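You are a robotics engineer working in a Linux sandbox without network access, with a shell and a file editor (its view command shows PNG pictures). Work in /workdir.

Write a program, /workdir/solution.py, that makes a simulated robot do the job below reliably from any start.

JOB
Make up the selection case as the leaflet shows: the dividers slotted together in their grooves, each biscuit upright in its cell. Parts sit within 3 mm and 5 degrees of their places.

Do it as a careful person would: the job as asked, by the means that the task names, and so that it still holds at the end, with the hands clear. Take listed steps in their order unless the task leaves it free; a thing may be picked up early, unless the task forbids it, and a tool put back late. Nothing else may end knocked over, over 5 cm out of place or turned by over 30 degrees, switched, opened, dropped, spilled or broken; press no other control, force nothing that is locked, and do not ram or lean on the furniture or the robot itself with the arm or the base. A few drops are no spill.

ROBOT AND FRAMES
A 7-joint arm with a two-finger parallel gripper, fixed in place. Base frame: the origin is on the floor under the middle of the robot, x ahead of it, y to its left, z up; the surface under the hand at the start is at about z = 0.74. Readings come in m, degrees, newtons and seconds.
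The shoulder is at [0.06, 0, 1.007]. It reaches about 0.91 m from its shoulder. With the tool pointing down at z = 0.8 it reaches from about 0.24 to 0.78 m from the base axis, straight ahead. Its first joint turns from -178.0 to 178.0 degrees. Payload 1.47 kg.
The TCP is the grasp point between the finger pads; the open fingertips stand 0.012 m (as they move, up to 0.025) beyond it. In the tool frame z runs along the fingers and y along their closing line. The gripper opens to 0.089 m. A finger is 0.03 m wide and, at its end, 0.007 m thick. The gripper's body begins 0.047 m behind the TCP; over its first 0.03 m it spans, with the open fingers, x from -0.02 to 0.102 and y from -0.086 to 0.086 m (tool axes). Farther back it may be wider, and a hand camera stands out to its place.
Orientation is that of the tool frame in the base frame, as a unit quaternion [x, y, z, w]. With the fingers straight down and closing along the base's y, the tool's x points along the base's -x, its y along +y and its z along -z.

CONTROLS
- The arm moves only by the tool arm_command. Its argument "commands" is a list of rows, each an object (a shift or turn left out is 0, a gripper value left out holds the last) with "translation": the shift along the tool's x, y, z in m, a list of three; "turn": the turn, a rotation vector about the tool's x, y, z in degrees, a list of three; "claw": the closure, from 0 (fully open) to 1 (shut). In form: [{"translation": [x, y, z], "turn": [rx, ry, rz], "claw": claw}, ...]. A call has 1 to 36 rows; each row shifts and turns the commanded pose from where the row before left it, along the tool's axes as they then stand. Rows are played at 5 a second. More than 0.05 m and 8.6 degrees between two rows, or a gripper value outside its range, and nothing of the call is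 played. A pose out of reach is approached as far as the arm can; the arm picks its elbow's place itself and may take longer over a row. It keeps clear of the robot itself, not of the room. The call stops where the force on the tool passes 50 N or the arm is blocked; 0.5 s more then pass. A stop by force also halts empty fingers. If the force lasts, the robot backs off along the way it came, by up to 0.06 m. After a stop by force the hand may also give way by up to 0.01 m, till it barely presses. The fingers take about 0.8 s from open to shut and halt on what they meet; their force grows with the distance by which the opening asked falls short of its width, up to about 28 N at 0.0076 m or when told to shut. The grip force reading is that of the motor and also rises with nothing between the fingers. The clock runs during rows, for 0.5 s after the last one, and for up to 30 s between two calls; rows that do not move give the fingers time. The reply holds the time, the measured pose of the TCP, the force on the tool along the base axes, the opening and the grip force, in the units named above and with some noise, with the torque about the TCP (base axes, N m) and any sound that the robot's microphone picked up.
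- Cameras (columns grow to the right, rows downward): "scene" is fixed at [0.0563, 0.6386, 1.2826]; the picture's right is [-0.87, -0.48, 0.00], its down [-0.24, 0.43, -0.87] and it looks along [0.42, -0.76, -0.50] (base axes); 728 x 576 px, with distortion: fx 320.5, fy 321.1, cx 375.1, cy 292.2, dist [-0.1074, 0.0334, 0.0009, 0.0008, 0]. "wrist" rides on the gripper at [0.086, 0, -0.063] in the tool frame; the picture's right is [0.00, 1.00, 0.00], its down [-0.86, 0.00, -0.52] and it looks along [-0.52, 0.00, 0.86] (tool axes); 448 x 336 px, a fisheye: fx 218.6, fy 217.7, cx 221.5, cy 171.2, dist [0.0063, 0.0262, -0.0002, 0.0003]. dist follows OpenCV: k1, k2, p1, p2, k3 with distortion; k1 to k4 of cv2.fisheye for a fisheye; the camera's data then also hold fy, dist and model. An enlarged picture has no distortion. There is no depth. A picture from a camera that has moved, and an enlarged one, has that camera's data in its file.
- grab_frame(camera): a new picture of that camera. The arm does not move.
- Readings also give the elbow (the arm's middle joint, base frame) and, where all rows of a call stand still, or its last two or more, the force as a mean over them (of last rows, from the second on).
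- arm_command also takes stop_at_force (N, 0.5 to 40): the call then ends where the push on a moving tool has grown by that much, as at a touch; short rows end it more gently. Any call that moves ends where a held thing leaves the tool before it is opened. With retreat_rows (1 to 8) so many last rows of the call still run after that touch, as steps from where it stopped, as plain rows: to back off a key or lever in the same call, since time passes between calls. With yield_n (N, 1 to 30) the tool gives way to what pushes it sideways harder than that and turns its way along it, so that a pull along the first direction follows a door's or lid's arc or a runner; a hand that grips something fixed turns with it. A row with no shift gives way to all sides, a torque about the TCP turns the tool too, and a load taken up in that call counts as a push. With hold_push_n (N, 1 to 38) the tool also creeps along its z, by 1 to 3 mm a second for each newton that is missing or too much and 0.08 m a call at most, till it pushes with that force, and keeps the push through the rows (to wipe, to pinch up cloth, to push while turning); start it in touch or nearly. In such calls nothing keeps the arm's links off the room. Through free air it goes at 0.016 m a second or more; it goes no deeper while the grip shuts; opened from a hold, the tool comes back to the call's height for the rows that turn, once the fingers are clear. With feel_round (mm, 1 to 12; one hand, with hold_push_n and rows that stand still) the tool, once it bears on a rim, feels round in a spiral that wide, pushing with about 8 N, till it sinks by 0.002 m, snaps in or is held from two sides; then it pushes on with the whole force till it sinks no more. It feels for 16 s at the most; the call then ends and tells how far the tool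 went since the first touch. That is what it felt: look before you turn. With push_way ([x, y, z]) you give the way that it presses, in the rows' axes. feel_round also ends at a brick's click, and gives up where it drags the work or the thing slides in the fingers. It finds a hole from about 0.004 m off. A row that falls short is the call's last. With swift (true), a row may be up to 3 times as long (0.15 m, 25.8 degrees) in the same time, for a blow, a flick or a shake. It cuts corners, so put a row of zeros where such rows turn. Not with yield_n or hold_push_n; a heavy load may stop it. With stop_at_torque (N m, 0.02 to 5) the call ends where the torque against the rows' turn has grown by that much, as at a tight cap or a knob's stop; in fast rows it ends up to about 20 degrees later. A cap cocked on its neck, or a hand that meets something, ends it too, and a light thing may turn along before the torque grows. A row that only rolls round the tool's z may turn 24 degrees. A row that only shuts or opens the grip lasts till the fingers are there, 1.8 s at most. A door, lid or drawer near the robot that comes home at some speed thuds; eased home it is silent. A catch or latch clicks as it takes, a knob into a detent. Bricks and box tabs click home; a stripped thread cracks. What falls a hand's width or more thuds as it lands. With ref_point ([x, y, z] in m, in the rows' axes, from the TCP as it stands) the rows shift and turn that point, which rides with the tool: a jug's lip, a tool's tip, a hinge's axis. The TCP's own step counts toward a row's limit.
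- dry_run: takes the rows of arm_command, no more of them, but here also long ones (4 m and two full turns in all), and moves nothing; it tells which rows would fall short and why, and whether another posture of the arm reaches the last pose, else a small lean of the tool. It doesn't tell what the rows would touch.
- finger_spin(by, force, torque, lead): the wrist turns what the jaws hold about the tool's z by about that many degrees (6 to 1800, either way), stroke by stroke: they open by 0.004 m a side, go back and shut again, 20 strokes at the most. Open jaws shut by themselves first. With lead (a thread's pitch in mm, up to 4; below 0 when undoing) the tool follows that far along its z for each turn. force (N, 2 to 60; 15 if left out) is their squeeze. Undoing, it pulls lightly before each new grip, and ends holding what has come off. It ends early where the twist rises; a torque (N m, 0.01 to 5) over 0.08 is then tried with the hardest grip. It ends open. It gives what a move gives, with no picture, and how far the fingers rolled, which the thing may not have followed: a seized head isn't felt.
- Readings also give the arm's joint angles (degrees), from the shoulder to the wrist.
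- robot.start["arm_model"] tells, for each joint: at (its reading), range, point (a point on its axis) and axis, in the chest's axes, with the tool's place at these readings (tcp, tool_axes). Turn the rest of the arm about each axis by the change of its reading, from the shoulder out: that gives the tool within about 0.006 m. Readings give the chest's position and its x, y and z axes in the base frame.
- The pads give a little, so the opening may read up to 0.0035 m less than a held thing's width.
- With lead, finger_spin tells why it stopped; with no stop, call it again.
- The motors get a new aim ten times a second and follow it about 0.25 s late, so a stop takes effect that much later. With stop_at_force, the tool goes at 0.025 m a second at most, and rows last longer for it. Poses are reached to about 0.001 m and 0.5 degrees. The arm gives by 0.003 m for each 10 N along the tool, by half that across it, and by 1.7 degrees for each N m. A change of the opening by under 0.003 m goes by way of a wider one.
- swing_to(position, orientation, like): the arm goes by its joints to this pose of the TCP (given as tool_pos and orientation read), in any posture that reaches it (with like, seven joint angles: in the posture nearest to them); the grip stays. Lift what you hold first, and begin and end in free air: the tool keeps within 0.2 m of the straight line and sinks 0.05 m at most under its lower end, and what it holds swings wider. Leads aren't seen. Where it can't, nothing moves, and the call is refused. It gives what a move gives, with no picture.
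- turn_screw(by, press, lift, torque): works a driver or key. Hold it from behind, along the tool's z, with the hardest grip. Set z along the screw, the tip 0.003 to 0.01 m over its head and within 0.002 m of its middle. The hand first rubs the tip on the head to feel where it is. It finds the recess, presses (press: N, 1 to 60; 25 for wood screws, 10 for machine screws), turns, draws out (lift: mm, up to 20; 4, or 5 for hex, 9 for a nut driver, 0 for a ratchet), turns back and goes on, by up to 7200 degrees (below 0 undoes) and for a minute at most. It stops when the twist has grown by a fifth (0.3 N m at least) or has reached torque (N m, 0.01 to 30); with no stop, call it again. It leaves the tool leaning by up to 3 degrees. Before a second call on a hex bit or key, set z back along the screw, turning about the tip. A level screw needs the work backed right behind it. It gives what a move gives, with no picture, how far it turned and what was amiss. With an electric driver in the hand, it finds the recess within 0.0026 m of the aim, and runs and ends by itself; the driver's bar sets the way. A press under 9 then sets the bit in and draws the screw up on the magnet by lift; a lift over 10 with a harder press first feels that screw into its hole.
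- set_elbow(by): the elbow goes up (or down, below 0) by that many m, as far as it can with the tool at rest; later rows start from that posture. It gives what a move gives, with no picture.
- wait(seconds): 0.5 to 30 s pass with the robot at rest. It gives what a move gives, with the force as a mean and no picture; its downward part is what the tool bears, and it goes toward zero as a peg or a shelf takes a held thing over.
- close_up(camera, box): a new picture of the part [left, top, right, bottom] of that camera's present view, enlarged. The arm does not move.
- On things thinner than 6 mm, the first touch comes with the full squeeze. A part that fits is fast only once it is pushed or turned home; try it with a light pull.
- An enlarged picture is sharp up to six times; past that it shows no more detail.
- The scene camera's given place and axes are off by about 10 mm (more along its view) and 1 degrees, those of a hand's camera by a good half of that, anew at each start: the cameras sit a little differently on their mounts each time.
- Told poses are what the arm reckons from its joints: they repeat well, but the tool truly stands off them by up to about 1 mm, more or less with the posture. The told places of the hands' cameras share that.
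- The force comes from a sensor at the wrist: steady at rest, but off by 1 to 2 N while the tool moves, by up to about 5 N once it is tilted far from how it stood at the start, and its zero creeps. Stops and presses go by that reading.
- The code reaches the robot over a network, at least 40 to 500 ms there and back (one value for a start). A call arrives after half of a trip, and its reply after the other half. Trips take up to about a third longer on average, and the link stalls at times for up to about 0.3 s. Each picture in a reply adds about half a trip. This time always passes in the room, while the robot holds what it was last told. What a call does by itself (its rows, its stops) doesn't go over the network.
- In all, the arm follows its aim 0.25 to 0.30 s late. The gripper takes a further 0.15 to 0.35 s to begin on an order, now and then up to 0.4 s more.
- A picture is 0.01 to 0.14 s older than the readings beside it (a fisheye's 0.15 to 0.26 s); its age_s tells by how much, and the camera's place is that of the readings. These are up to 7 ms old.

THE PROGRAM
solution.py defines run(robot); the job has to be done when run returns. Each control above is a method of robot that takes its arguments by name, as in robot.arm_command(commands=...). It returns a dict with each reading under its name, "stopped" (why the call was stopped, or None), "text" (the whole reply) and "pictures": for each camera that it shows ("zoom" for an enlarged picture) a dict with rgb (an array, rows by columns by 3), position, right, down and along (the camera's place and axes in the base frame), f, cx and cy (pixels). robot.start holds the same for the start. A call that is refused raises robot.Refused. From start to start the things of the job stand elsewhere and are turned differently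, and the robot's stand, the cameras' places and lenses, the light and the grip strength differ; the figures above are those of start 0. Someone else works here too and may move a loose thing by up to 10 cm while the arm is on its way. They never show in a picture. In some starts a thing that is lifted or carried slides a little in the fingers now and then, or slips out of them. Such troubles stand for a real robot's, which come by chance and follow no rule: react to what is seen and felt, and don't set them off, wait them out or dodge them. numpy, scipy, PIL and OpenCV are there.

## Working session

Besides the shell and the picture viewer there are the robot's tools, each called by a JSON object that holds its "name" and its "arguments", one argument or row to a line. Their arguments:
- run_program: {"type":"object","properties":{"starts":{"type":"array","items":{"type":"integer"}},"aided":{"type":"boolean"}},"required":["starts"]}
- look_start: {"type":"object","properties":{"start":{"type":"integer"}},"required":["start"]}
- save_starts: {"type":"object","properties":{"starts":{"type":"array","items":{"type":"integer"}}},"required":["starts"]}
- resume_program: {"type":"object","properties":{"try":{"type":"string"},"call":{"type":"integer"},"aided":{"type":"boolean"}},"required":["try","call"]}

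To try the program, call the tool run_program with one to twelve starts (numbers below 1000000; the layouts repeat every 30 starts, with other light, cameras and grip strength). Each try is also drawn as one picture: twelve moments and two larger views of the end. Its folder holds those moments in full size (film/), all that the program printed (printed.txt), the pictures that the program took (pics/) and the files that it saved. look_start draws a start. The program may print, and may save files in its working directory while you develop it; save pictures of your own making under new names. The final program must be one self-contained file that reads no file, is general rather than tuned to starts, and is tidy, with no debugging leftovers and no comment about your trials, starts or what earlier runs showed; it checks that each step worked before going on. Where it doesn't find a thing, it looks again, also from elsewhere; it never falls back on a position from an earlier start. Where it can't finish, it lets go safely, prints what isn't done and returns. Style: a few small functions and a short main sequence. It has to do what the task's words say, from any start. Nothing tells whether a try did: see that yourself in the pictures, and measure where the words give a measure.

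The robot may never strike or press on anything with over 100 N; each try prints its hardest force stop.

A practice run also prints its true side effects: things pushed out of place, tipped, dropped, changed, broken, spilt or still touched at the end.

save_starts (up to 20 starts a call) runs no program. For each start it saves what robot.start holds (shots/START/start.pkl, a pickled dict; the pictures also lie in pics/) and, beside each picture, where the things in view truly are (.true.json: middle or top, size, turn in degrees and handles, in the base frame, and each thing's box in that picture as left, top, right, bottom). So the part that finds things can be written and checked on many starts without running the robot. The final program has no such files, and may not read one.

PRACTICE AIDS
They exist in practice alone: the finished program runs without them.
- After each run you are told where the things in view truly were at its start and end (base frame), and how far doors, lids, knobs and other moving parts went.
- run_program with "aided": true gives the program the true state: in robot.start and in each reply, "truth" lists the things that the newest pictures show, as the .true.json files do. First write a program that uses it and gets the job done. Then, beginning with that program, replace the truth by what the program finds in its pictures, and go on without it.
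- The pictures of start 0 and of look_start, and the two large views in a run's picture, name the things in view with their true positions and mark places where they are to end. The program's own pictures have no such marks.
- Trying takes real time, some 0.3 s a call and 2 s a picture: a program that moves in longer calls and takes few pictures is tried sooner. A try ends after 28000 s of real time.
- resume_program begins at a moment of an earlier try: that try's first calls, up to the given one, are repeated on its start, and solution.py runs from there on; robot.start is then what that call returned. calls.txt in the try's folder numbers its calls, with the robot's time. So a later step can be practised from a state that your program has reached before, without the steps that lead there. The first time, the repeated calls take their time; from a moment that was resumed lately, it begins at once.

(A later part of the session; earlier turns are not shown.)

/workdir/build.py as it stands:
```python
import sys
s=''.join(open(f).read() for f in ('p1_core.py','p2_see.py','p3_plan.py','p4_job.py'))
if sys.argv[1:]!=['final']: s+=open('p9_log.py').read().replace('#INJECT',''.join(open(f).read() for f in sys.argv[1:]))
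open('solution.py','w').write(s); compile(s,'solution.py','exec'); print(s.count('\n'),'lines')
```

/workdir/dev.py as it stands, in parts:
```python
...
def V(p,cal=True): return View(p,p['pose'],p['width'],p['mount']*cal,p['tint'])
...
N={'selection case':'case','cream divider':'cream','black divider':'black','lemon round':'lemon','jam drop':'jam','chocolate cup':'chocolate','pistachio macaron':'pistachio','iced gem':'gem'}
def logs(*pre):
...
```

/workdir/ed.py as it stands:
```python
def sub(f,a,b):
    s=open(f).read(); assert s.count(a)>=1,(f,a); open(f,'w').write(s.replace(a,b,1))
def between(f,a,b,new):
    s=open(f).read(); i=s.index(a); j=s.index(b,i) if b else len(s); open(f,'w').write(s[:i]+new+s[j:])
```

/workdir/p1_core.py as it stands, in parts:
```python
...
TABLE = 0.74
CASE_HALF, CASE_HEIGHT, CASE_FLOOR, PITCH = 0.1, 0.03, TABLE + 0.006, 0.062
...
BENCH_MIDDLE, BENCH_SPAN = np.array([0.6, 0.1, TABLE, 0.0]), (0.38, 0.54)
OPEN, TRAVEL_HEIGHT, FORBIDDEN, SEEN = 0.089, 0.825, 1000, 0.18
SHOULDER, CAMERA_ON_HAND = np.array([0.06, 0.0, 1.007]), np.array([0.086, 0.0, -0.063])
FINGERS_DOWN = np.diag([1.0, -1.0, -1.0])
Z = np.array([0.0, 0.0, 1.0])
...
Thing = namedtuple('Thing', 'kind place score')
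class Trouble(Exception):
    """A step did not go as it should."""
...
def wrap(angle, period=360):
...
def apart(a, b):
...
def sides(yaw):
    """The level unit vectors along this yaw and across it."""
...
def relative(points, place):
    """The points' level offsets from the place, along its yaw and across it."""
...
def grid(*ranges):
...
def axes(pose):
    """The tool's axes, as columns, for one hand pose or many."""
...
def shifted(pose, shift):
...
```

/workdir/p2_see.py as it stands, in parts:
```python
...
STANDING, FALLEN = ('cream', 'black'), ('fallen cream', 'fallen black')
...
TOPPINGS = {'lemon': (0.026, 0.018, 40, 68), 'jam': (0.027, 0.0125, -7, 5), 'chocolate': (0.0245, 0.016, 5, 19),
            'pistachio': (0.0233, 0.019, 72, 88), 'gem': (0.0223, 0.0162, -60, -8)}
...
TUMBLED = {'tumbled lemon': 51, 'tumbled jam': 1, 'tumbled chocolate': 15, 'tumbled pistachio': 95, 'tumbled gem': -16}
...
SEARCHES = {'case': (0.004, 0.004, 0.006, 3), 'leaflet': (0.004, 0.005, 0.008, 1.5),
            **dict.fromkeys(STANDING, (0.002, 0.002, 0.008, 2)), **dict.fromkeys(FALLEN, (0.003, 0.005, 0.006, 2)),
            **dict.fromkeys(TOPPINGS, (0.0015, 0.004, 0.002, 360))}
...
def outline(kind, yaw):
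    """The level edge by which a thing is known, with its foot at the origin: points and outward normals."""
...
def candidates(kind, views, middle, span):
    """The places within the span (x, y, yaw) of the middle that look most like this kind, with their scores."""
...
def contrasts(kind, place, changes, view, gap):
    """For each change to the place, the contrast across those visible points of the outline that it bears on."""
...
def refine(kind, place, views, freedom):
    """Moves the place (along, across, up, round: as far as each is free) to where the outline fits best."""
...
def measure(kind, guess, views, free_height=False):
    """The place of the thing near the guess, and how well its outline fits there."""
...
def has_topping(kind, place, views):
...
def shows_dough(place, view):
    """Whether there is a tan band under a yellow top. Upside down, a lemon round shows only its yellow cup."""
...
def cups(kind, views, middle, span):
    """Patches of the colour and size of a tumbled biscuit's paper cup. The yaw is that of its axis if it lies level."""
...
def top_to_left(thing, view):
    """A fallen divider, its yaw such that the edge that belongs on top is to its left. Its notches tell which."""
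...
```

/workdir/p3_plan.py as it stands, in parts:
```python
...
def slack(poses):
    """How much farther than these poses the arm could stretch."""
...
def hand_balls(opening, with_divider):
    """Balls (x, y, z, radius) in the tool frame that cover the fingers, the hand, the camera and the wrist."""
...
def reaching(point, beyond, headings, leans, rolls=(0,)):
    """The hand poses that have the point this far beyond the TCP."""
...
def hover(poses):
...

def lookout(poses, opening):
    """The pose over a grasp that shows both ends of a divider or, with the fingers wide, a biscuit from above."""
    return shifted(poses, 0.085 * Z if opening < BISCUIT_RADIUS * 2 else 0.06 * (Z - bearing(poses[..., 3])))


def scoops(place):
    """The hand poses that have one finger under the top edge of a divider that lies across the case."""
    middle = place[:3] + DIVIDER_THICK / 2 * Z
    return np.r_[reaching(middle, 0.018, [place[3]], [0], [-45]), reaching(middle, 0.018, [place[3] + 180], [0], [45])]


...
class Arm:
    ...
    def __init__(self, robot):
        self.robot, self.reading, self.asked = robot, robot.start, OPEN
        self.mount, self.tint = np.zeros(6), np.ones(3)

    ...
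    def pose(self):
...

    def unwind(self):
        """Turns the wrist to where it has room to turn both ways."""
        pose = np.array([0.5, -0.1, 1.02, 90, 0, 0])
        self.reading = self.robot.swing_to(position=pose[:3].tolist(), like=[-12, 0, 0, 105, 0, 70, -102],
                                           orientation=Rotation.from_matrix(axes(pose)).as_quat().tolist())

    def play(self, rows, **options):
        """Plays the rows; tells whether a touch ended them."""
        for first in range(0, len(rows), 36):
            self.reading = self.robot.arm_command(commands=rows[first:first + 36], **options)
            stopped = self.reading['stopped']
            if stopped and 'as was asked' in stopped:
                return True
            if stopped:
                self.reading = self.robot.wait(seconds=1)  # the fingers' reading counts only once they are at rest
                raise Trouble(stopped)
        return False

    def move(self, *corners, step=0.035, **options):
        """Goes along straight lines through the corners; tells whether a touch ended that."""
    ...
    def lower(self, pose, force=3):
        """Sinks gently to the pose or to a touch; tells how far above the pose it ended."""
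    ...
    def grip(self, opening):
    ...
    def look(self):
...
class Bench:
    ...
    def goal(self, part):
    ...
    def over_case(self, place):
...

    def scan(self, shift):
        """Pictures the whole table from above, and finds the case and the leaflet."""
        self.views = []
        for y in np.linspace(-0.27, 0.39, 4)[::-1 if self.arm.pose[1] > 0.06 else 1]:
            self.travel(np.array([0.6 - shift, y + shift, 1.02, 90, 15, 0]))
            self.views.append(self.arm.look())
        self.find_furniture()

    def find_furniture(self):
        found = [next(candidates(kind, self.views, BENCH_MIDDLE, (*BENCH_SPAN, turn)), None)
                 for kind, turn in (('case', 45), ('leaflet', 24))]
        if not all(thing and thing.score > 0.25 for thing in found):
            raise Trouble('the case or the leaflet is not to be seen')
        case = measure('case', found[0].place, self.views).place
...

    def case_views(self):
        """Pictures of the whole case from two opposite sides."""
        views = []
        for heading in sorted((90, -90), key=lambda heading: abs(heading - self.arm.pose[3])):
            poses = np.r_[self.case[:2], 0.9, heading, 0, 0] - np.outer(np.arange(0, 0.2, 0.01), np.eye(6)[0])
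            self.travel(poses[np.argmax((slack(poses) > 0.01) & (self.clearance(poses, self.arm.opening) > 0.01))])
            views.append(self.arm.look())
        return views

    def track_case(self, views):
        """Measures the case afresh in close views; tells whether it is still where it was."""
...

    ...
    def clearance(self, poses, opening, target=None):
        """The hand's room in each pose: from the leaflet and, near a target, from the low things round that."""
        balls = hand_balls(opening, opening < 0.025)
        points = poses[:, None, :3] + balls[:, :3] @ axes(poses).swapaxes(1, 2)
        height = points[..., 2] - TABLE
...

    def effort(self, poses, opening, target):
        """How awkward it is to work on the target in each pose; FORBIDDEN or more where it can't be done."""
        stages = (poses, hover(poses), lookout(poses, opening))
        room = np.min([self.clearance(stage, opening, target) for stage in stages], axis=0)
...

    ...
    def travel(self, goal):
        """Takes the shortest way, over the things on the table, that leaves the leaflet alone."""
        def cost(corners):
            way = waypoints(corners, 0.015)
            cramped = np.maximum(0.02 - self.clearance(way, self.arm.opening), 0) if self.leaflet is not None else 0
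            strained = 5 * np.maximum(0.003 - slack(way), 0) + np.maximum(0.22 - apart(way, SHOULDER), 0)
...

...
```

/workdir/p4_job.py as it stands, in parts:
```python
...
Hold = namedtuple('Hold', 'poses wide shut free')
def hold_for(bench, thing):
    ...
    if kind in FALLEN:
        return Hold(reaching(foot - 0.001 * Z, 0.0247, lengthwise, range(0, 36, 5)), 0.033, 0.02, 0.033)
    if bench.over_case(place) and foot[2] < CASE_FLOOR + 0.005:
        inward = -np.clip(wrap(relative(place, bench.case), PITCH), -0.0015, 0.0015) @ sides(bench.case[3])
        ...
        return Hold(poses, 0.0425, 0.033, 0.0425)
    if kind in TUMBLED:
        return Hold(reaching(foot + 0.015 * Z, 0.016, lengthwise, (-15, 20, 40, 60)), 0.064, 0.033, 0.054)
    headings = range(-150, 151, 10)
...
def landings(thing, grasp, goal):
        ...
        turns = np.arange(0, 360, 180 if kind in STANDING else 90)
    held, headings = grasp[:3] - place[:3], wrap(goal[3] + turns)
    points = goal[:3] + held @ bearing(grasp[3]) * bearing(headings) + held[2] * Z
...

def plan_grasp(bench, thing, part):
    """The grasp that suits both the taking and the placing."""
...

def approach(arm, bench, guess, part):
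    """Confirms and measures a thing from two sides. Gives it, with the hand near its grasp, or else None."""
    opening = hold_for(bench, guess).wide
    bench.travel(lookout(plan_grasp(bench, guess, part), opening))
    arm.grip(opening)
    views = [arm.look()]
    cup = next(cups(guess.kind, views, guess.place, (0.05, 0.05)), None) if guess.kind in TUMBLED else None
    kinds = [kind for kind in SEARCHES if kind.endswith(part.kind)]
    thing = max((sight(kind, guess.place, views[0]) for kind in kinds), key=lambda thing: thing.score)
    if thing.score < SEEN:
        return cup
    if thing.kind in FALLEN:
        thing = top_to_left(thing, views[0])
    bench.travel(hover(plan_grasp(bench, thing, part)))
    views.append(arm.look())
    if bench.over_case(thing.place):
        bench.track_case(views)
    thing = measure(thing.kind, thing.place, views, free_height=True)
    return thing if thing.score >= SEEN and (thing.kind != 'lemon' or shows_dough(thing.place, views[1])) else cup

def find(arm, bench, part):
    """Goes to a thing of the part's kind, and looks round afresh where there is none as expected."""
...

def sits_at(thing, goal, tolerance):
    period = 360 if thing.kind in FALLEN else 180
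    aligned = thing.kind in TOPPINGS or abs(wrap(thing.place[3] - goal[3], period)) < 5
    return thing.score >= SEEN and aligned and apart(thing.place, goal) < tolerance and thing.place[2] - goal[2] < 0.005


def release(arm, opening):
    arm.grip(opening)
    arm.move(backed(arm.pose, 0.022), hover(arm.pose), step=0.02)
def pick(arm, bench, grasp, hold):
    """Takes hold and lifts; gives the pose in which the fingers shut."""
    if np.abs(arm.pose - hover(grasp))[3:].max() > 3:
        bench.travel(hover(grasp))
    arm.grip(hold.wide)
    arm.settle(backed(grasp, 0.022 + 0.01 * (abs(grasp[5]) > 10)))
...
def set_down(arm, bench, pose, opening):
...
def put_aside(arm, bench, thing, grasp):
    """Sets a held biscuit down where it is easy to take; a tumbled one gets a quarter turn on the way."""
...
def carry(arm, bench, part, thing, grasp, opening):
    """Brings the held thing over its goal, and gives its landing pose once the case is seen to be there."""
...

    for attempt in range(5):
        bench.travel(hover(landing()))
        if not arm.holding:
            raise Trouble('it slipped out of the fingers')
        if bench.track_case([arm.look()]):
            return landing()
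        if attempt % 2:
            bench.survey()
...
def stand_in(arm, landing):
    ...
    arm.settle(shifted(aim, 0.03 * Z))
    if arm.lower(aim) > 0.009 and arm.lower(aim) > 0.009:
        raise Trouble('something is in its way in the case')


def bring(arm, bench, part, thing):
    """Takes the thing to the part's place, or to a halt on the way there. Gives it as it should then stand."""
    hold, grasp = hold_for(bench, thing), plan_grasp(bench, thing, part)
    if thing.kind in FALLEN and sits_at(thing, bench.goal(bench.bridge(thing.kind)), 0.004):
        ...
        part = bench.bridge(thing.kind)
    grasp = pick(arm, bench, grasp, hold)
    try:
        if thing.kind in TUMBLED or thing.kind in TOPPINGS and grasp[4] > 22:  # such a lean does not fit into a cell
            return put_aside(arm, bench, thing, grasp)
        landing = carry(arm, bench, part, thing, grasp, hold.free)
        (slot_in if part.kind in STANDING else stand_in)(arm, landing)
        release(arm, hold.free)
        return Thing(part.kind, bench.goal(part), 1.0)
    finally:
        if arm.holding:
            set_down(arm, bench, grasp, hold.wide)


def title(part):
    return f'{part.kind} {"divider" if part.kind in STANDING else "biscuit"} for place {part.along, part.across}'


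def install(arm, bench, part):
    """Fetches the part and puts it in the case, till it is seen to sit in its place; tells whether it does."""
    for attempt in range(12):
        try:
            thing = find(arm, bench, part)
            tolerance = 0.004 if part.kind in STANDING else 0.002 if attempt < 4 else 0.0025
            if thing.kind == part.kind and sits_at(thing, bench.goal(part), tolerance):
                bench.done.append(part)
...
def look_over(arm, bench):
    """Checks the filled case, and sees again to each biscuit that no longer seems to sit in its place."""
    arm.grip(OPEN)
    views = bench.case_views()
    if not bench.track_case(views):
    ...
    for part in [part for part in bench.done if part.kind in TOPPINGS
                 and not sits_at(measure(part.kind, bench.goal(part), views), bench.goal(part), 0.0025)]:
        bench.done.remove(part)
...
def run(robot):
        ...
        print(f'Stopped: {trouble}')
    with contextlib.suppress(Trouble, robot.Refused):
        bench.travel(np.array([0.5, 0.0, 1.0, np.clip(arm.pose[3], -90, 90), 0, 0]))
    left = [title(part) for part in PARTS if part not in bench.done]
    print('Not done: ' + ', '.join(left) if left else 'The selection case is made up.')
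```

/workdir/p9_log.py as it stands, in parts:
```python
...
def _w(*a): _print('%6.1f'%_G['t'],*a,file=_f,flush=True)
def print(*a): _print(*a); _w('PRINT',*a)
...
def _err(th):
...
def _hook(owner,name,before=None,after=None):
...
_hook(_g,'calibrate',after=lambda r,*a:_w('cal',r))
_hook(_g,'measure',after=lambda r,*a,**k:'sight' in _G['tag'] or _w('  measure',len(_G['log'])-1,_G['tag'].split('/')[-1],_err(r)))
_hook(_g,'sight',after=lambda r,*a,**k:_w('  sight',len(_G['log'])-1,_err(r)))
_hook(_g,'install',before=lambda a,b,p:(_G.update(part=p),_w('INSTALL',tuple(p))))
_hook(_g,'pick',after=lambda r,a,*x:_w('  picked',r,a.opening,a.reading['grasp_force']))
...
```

```bash
cd /workdir && python3 - <<'E'
from ed import *
f='p2_see.py'
between(f,'def measure','def chroma','''def measure(kind, guess, views):
    """The place of the thing within a few millimetres of the guess, and how well its outline fits there."""
    if kind not in STANDING + FALLEN:
        return refine(kind, guess, views, (1, 1, kind not in TOPPINGS))
    flanks = refine(kind, guess, views, (0, 1, 1))
    ends = refine(kind, flanks.place, views, (1, 0, 0))
    return ends._replace(score=flanks.score if kind in STANDING else min(flanks.score, 2 * ends.score))


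def locate(kind, guess, view):
    """The thing near the guess in a close view, taken to stand at the guess's height."""
    for rough in candidates(kind, [view], guess, (0.03, 0.03, 0) if kind in TOPPINGS else (0.016, 0.016, 6)):
        thing = measure(kind, rough.place, [view])
        if kind not in TOPPINGS or has_topping(kind, thing.place, [view]):
            return thing
    return Thing(kind, guess, 0.0)


def sight(kind, guess, view):
    """The thing near the guess in a close view, whether it stands low or up on something."""
    feet = guess[2], TABLE + CASE_HEIGHT / 2, TABLE + CASE_HEIGHT
    found = [locate(kind, np.r_[guess[:2], foot, guess[3]], view) for foot in feet[:1 if kind in STANDING else 3]]
    return max(found, key=lambda thing: thing.score * (1.2 if thing is found[0] else 1))


def triangulate(thing, views):
    """A thing that was sighted in the first of two views, at the height where their lines of sight meet."""
    kind, place, _ = thing
    other = locate(kind, place, views[1])
    rays = [view.eye - seen[:3] - outline(kind, 0)[0][0, 2] * Z for view, seen in zip(views, (place, other.place))]
    first, second = (ray / ray[2] for ray in rays)
    way = first - second if kind in TOPPINGS else sides(place[3])[1]
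    rise = np.clip((other.place - place)[:3] @ way / ((first - second) @ way), TABLE - place[2], 0.035)
    thing = locate(kind, shifted(place, rise * first), min(views, key=lambda view: apart(view.eye, place))
                   if kind in TOPPINGS else views[0])
    return thing._replace(score=min(thing.score, other.score))


''')
between(f,'def refine','def measure','''def refine(kind, place, views, freedom):
    """Moves the place (along, across, round: as far as each is free) to where the outline fits best."""
    moves = np.r_[np.c_[sides(place[3]), [0, 0]], [[0, 0, 0, 500]]]
    rough = [(0.001, 0.0007, 12)] if kind in STANDING + FALLEN else [(0.002, 0.002, 4), (0.0012, 0.0007, 3)]
    for gap, step, count in rough + [(0.0008, 0.0002, 3)]:
        steps = step * np.arange(-count, count + 1)
        changes = grid(*(steps if free else [0] for free in freedom)).reshape(-1, 3) @ moves
        scores = np.concatenate([contrasts(kind, place, changes, view, gap) for view in views], 1)
        if scores.shape[1] < 5:
            return Thing(kind, place, 0.0)
        best = scores.mean(1).argmax()
        place = place + changes[best]
    return Thing(kind, place, scores[best].mean() - 0.6 * scores[best].std())


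''')
E
cat > t_tri.py <<'E'
from dev import *
D=logs('013','012','014'); out={}
for L in D.values():
    for a,b in zip(L,L[1:]):
        if not(a['part'] and a['part'][0] in TOPPINGS and a['width']>0.042 and abs(b['width']-a['width'])<0.002 and 0.04<apart(a['pose'],b['pose'])<0.08 and a['pose'][2]>b['pose'][2]+0.008 and a['tag'] in('/lookout','/install') and b['tag'] in ('/hover','/install')): continue
        k=a['part'][0]
        TT=[[t for t in p['truth'] if N.get(t['name'])==k and apart(place(t),b['pose'])<0.025] for p in (a,b)]
        if not all(TT) or TT[0][0]['centre']!=TT[1][0]['centre']: continue
        T=TT[0][0]; g=np.r_[T['centre'][:2],0.746 if a['width']<0.045 else 0.742,0]; va,vb=V(a),V(b)
        s=sight(k,g,va); m=triangulate(s,[va,vb])
        cls=('cell' if a['width']<0.045 else 'up') if T['tilt']<10 else 'down' if T['tilt']>160 else 'side'
        out.setdefault((k,cls),[]).append((s.score,m.score,*relative(m.place,np.r_[place(T)[:3],b['pose'][3]])*1e3,(m.place[2]-place(T)[2])*1e3,shows_dough(m.place,vb)))
for key in sorted(out):
    o=np.array(out[key]); print(key,len(o),*(n+str(np.percentile(o[:,i],[0,50,100]).round(2).tolist()) for i,n in enumerate(('s','m'))),*((o[:,2:].mean(0),o[:,2:5].std(0),o[:,4].max().round(1)) if key[1] in('up','cell') else ()))
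E
python3 t_tri.py
```

```text
('chocolate', 'cell') 45 s[0.54, 0.62, 0.71] m[0.0, 0.44, 0.57] [-0.13  0.11 -0.02  1.  ] [0.58 0.49 0.84] 1.9
('chocolate', 'down') 1 s[0.0, 0.0, 0.0] m[0.0, 0.0, 0.0]
('chocolate', 'side') 3 s[0.0, 0.0, 0.0] m[0.0, 0.0, 0.0]
('chocolate', 'up') 46 s[0.49, 0.61, 0.69] m[0.0, 0.4, 0.59] [-0.01  0.14  0.12  1.  ] [0.6  0.46 0.88] 2.0
('gem', 'cell') 45 s[0.32, 0.38, 0.43] m[0.22, 0.25, 0.3] [-0.13  0.08 -0.21  1.  ] [0.56 0.45 0.7 ] 1.4
('gem', 'down') 2 s[0.17, 0.27, 0.37] m[0.08, 0.08, 0.08]
('gem', 'side') 6 s[0.0, 0.0, 0.0] m[0.0, 0.0, 0.0]
('gem', 'up') 50 s[0.3, 0.36, 0.41] m[0.21, 0.27, 0.34] [-0.07  0.1   0.14  1.  ] [0.68 0.46 0.66] 2.8
('jam', 'cell') 38 s[0.37, 0.43, 0.47] m[0.26, 0.36, 0.47] [0.21 0.12 0.28 1.  ] [0.56 0.58 0.95] 2.6
('jam', 'down') 3 s[0.0, 0.02, 0.04] m[0.0, 0.0, 0.02]
('jam', 'side') 4 s[0.02, 0.03, 0.05] m[0.0, 0.01, 0.05]
('jam', 'up') 52 s[0.29, 0.41, 0.54] m[0.26, 0.34, 0.44] [ 0.32 -0.02  0.28  1.  ] [0.77 0.54 0.78] 2.2
('lemon', 'cell') 27 s[0.44, 0.48, 0.51] m[0.39, 0.45, 0.52] [0.   0.1  0.81 1.  ] [0.74 0.63 0.78] 2.2
('lemon', 'side') 5 s[0.1, 0.13, 0.14] m[0.0, 0.06, 0.1]
('lemon', 'up') 27 s[0.36, 0.45, 0.49] m[0.24, 0.37, 0.45] [ 0.17 -0.18 -0.27  1.  ] [0.72 0.62 0.53] 0.5
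('pistachio', 'cell') 40 s[0.39, 0.45, 0.49] m[0.24, 0.29, 0.34] [0.44 0.35 3.16 0.  ] [0.69 0.57 1.35] 6.2
('pistachio', 'down') 3 s[0.0, 0.0, 0.0] m[0.0, 0.0, 0.0]
('pistachio', 'side') 6 s[0.0, 0.08, 0.22] m[0.0, 0.01, 0.08]
('pistachio', 'up') 47 s[0.27, 0.41, 0.47] m[0.0, 0.26, 0.35] [-0.12  0.15 -0.4   0.  ] [0.55 0.54 0.75] 2.0
```

```bash
cd /workdir && python3 - <<'E'
from ed import *
f='p2_see.py'
between(f,'def locate','def chroma','''def locate(kind, guess, view):
    """The thing near the guess in a close view, taken to stand at the guess's height."""
    rough = next(candidates(kind, [view], guess, (0.03, 0.03, 0) if kind in TOPPINGS else (0.016, 0.016, 6)), None)
    return measure(kind, rough.place, [view]) if rough else Thing(kind, guess, 0.0)


def sight(kind, guess, view):
    """The thing near the guess in a close view, whether it stands low or up on something."""
    feet = [guess[2]] if kind in STANDING else [guess[2], TABLE + CASE_HEIGHT / 2, TABLE + CASE_HEIGHT]
    found = [locate(kind, np.r_[guess[:2], foot, guess[3]], view) for foot in feet]
    return max((thing for thing in found if kind not in TOPPINGS or has_topping(kind, thing.place, [view])),
               key=lambda thing: thing.score * (1.2 if thing is found[0] else 1), default=Thing(kind, guess, 0.0))


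def triangulate(thing, above, aside):
    """A thing that was sighted from above, at the height where the line of sight of a second view meets that one."""
    kind, place, _ = thing
    other, top = locate(kind, place, aside), outline(kind, 0)[0][0, 2] * Z
    first, second = (ray / ray[2] for ray in (above.eye - place[:3] - top, aside.eye - other.place[:3] - top))
    way = first - second if kind in TOPPINGS else sides(place[3])[1]
    rise = np.clip((other.place - place)[:3] @ way / ((first - second) @ way), TABLE - place[2], 0.035)
    thing = locate(kind, shifted(place, rise * first), above)
    return thing._replace(score=min(thing.score, other.score))


''')
sub('p1_core.py','1000, 0.18','1000, 0.16')
sub('p1_core.py',"FINGERS_DOWN =","REST, EASY_JOINTS = np.array([0.5, -0.1, 1.02, 90, 0, 0]), [-12, 0, 0, 105, 0, 70, -102]\nFINGERS_DOWN =")
f='p3_plan.py'
between(f,'def lookout','def scoops','''def viewpoints(pose, kind):
    """Two poses over a grasp: one shows a thing of this kind from above, the other from farther aside."""
    along, across = sides(pose[3])
    if kind in STANDING + FALLEN:
        return shifted(pose, 0.085 * Z), shifted(pose, 0.06 * Z - 0.055 * np.sign(across @ pose[:3]) * across)
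    return shifted(pose, 0.06 * Z - 0.07 * along), hover(pose)


''')
between(f,'    def unwind','    def play','''    def unwind(self):
        """Swings to the pose of rest, with the elbow up and the wrist free to turn both ways."""
        self.reading = self.robot.swing_to(position=REST[:3].tolist(), like=EASY_JOINTS,
                                           orientation=Rotation.from_matrix(axes(REST)).as_quat().tolist())

''')
sub(f,"""            self.travel(np.array([0.6 - shift, y + shift, 1.02, 90, 15, 0]))
            self.views.append(self.arm.look())
""","""            self.views.append(self.look_from(np.array([0.6 - shift, y + shift, 1.02, 90, 15, 0])))
""")
between(f,'    def case_views','    def track_case','''    def case_views(self):
        """Pictures of the whole case from two opposite sides."""
        headings = (90, -90) if self.arm.pose[3] > 0 else (-90, 90)
        return [self.look_from(np.r_[self.case[:2], 0.9, heading, 0, 0]) for heading in headings]

''')
sub(f,'    def scan(','''    def look_from(self, pose):
        """A picture from this pose, or from as near to it as the arm's reach and the leaflet allow."""
        poses = pose - np.outer(np.arange(0, 0.2, 0.005), np.eye(6)[0])
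        self.travel(poses[np.argmax((slack(poses) > 0.005) & (self.clearance(poses, self.arm.opening) > -0.004))])
        return self.arm.look()

    def scan(''')
sub(f,"stages = (poses, hover(poses), lookout(poses, opening))","stages = (poses, hover(poses))")
sub(f,"""        balls = hand_balls(opening, opening < 0.025)
""","""        if self.leaflet is None:
            return np.ones(len(poses))
        balls = hand_balls(opening, opening < 0.025)
""")
sub(f,"cramped = np.maximum(0.02 - self.clearance(way, self.arm.opening), 0) if self.leaflet is not None else 0","cramped = np.maximum(0.02 - self.clearance(way, self.arm.opening), 0)")
f='p4_job.py'
between(f,"    if bench.over_case(place) and foot[2]","    if kind in TUMBLED:\n        return Hold","""    if bench.over_case(place) and foot[2] < CASE_FLOOR + 0.01:
        inward = -np.clip(wrap(relative(place, bench.case), PITCH), -0.0025, 0.0025) @ sides(bench.case[3])
        tips = np.r_[foot[:2], CASE_FLOOR + 0.0185] + inward
        return Hold(reaching(tips, 0.0237, bench.case[3] + np.arange(0, 360, 90), range(0, 21, 5)), 0.0425, 0.032, 0.0425)
""")
between(f,"    held, headings = grasp[:3]","def plan_grasp","""    held = (grasp[:3] - place[:3]) @ sides(grasp[3])[0], grasp[2] - place[2] - 0.012
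    turned = grid(wrap(goal[3] + turns), [grasp[4]], (0, -3, 3) if kind in STANDING else [0]).reshape(-1, 3)
    offsets = Rotation.from_euler('ZX', turned[:, ::2], degrees=True).apply([held[0], 0, held[1]])
    return np.c_[goal[:3] + 0.012 * Z + offsets, turned]


""")
between(f,'def approach','def find','''def approach(arm, bench, guess, part):
    """Confirms and measures a thing from two sides. Gives it, with the hand near its grasp, or else None."""
    arm.grip(hold_for(bench, guess).wide)
    above = bench.look_from(viewpoints(plan_grasp(bench, guess, part), part.kind)[0])
    cup = next(cups(guess.kind, [above], guess.place, (0.05, 0.05)), None) if guess.kind in TUMBLED else None
    kinds = [kind for kind in SEARCHES if kind.endswith(part.kind)]
    thing = max((sight(kind, guess.place, above) for kind in kinds), key=lambda thing: thing.score)
    if thing.score < SEEN:
        return cup
    aside = bench.look_from(viewpoints(plan_grasp(bench, thing, part), part.kind)[1])
    if bench.over_case(thing.place):
        bench.track_case([above, aside])
    thing = triangulate(thing, above, aside)
    if thing.score < SEEN or thing.kind == 'lemon' and not shows_dough(thing.place, aside):
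        return cup
    return top_to_left(thing, above) if thing.kind in FALLEN else thing


''')
between(f,'def sits_at','def release','''def sits_at(thing, goal, tolerance):
    kind, place, score = thing
    aligned = kind in TOPPINGS or abs(wrap(place[3] - goal[3], 360 if kind in FALLEN else 180)) < 5
    down = place[2] - goal[2] < (0.003 if kind in STANDING else 0.01)
    return score >= SEEN and aligned and down and apart(place, goal) < tolerance


''')
between(f,"    for attempt in range(5):\n        bench.travel(hover(landing()))","        if attempt % 2","""    for attempt in range(5):
        views = [bench.look_from(pose) for pose in viewpoints(landing(), 'case')]
        if not arm.holding:
            raise Trouble('it slipped out of the fingers')
        if bench.track_case(views):
            return landing()
""")
between(f,"    if arm.lower(aim) > 0.009 and","def bring","""    if arm.lower(aim) > 0.009 and arm.lower(aim) > 0.009:
        raise Trouble('something is in its way in the case')
    if apart(arm.pose, aim) > 0.0004:
        arm.move(np.r_[aim[:2], arm.pose[2:]])


""")
sub(f,"""    grasp = pick(arm, bench, grasp, hold)
    try:
""","""    grasp = pick(arm, bench, grasp, hold)
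    arm.taken_from = grasp, hold.wide
@@
""")
between(f,"@@","def title",'''    if thing.kind in TUMBLED or thing.kind in TOPPINGS and grasp[4] > 22:  # such a lean does not fit into a cell
        return put_aside(arm, bench, thing, grasp)
    landing = carry(arm, bench, part, thing, grasp, hold.free)
    (slot_in if part.kind in STANDING else stand_in)(arm, landing)
    release(arm, hold.free)
    return Thing(part.kind, bench.goal(part), 1.0)


def free_hand(arm, bench):
    """Eases the arm where its elbow has wandered far round, and puts back what a failed step left in the hand."""
    if abs(arm.reading['joint angles'][2]) > 60:
        with contextlib.suppress(Trouble):
            bench.travel(np.r_[REST[:3], arm.pose[3], 0, 0])
        arm.unwind()
    if arm.holding:
        set_down(arm, bench, *arm.taken_from)


''')
sub(f,"""            thing = find(arm, bench, part)
            tolerance = 0.004 if part.kind in STANDING else 0.002 if attempt < 4 else 0.0025
""","""            free_hand(arm, bench)
            thing = find(arm, bench, part)
            tolerance = 0.02 if part.kind in STANDING else 0.002 if attempt < 5 else 0.0025
""")
sub(f,"""    with contextlib.suppress(Trouble, robot.Refused):
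        bench.travel(np.array([0.5, 0.0, 1.0, np.clip(arm.pose[3], -90, 90), 0, 0]))
""","""    with contextlib.suppress(Trouble, robot.Refused):
        free_hand(arm, bench)
        bench.travel(REST)
""")
sub(f,"    arm.grip(OPEN)\n    views = bench.case_views()","    free_hand(arm, bench)\n    arm.grip(OPEN)\n    views = bench.case_views()")
sub(f,"bench.goal(part), 0.0025)]","bench.goal(part), 0.0022)]")
sub('p3_plan.py',"self.mount, self.tint = np.zeros(6), np.ones(3)","self.mount, self.tint, self.taken_from = np.zeros(6), np.ones(3), None")
f='p9_log.py'
sub(f,"'sight' in _G['tag'] or","'sight' in _G['tag'] or 'triang' in _G['tag'] or")
sub(f,"_hook(_g,'install'","_hook(_g,'triangulate',after=lambda r,*a,**k:_w('  tri',len(_G['log'])-1,_err(r)))\n_hook(Arm,'unwind',before=lambda a:_w('UNWIND',a.reading['joint angles']))\n_hook(_g,'stand_in',after=lambda r,a,p:_w('   stood',((a.pose-p)[:3]*1e3).round(1)))\n_hook(_g,'install'")
E
sed -n '/^def landings/,/^def plan_grasp/p' p4_job.py; python3 build.py
```

```text
def landings(thing, grasp, goal):
    """The hand poses that bring a thing, taken with this grasp, onto the goal."""
    kind, place, _ = thing
    if kind in FALLEN:
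        turns = np.array([180 * (abs(wrap(grasp[3] - place[3])) > 90)])
    else:
        turns = np.arange(0, 360, 180 if kind in STANDING else 90)
    held = (grasp[:3] - place[:3]) @ sides(grasp[3])[0], grasp[2] - place[2] - 0.012
    turned = grid(wrap(goal[3] + turns), [grasp[4]], (0, -3, 3) if kind in STANDING else [0]).reshape(-1, 3)
    offsets = Rotation.from_euler('ZX', turned[:, ::2], degrees=True).apply([held[0], 0, held[1]])
    return np.c_[goal[:3] + 0.012 * Z + offsets, turned]


def plan_grasp(bench, thing, part):
1023 lines
```

```bash
cd /workdir && python3 - <<'E'
from ed import *
sub('p3_plan.py',"self.clearance(poses, self.arm.opening) > -0.004))])","self.clearance(poses, self.arm.opening) > 0.005))])")
sub('p4_job.py',"""    if np.abs(arm.pose - hover(grasp))[3:].max() > 3:
        bench.travel(hover(grasp))
""","""    bench.travel(hover(grasp))
""")
E
python3 build.py
```

```text
1022 lines
```

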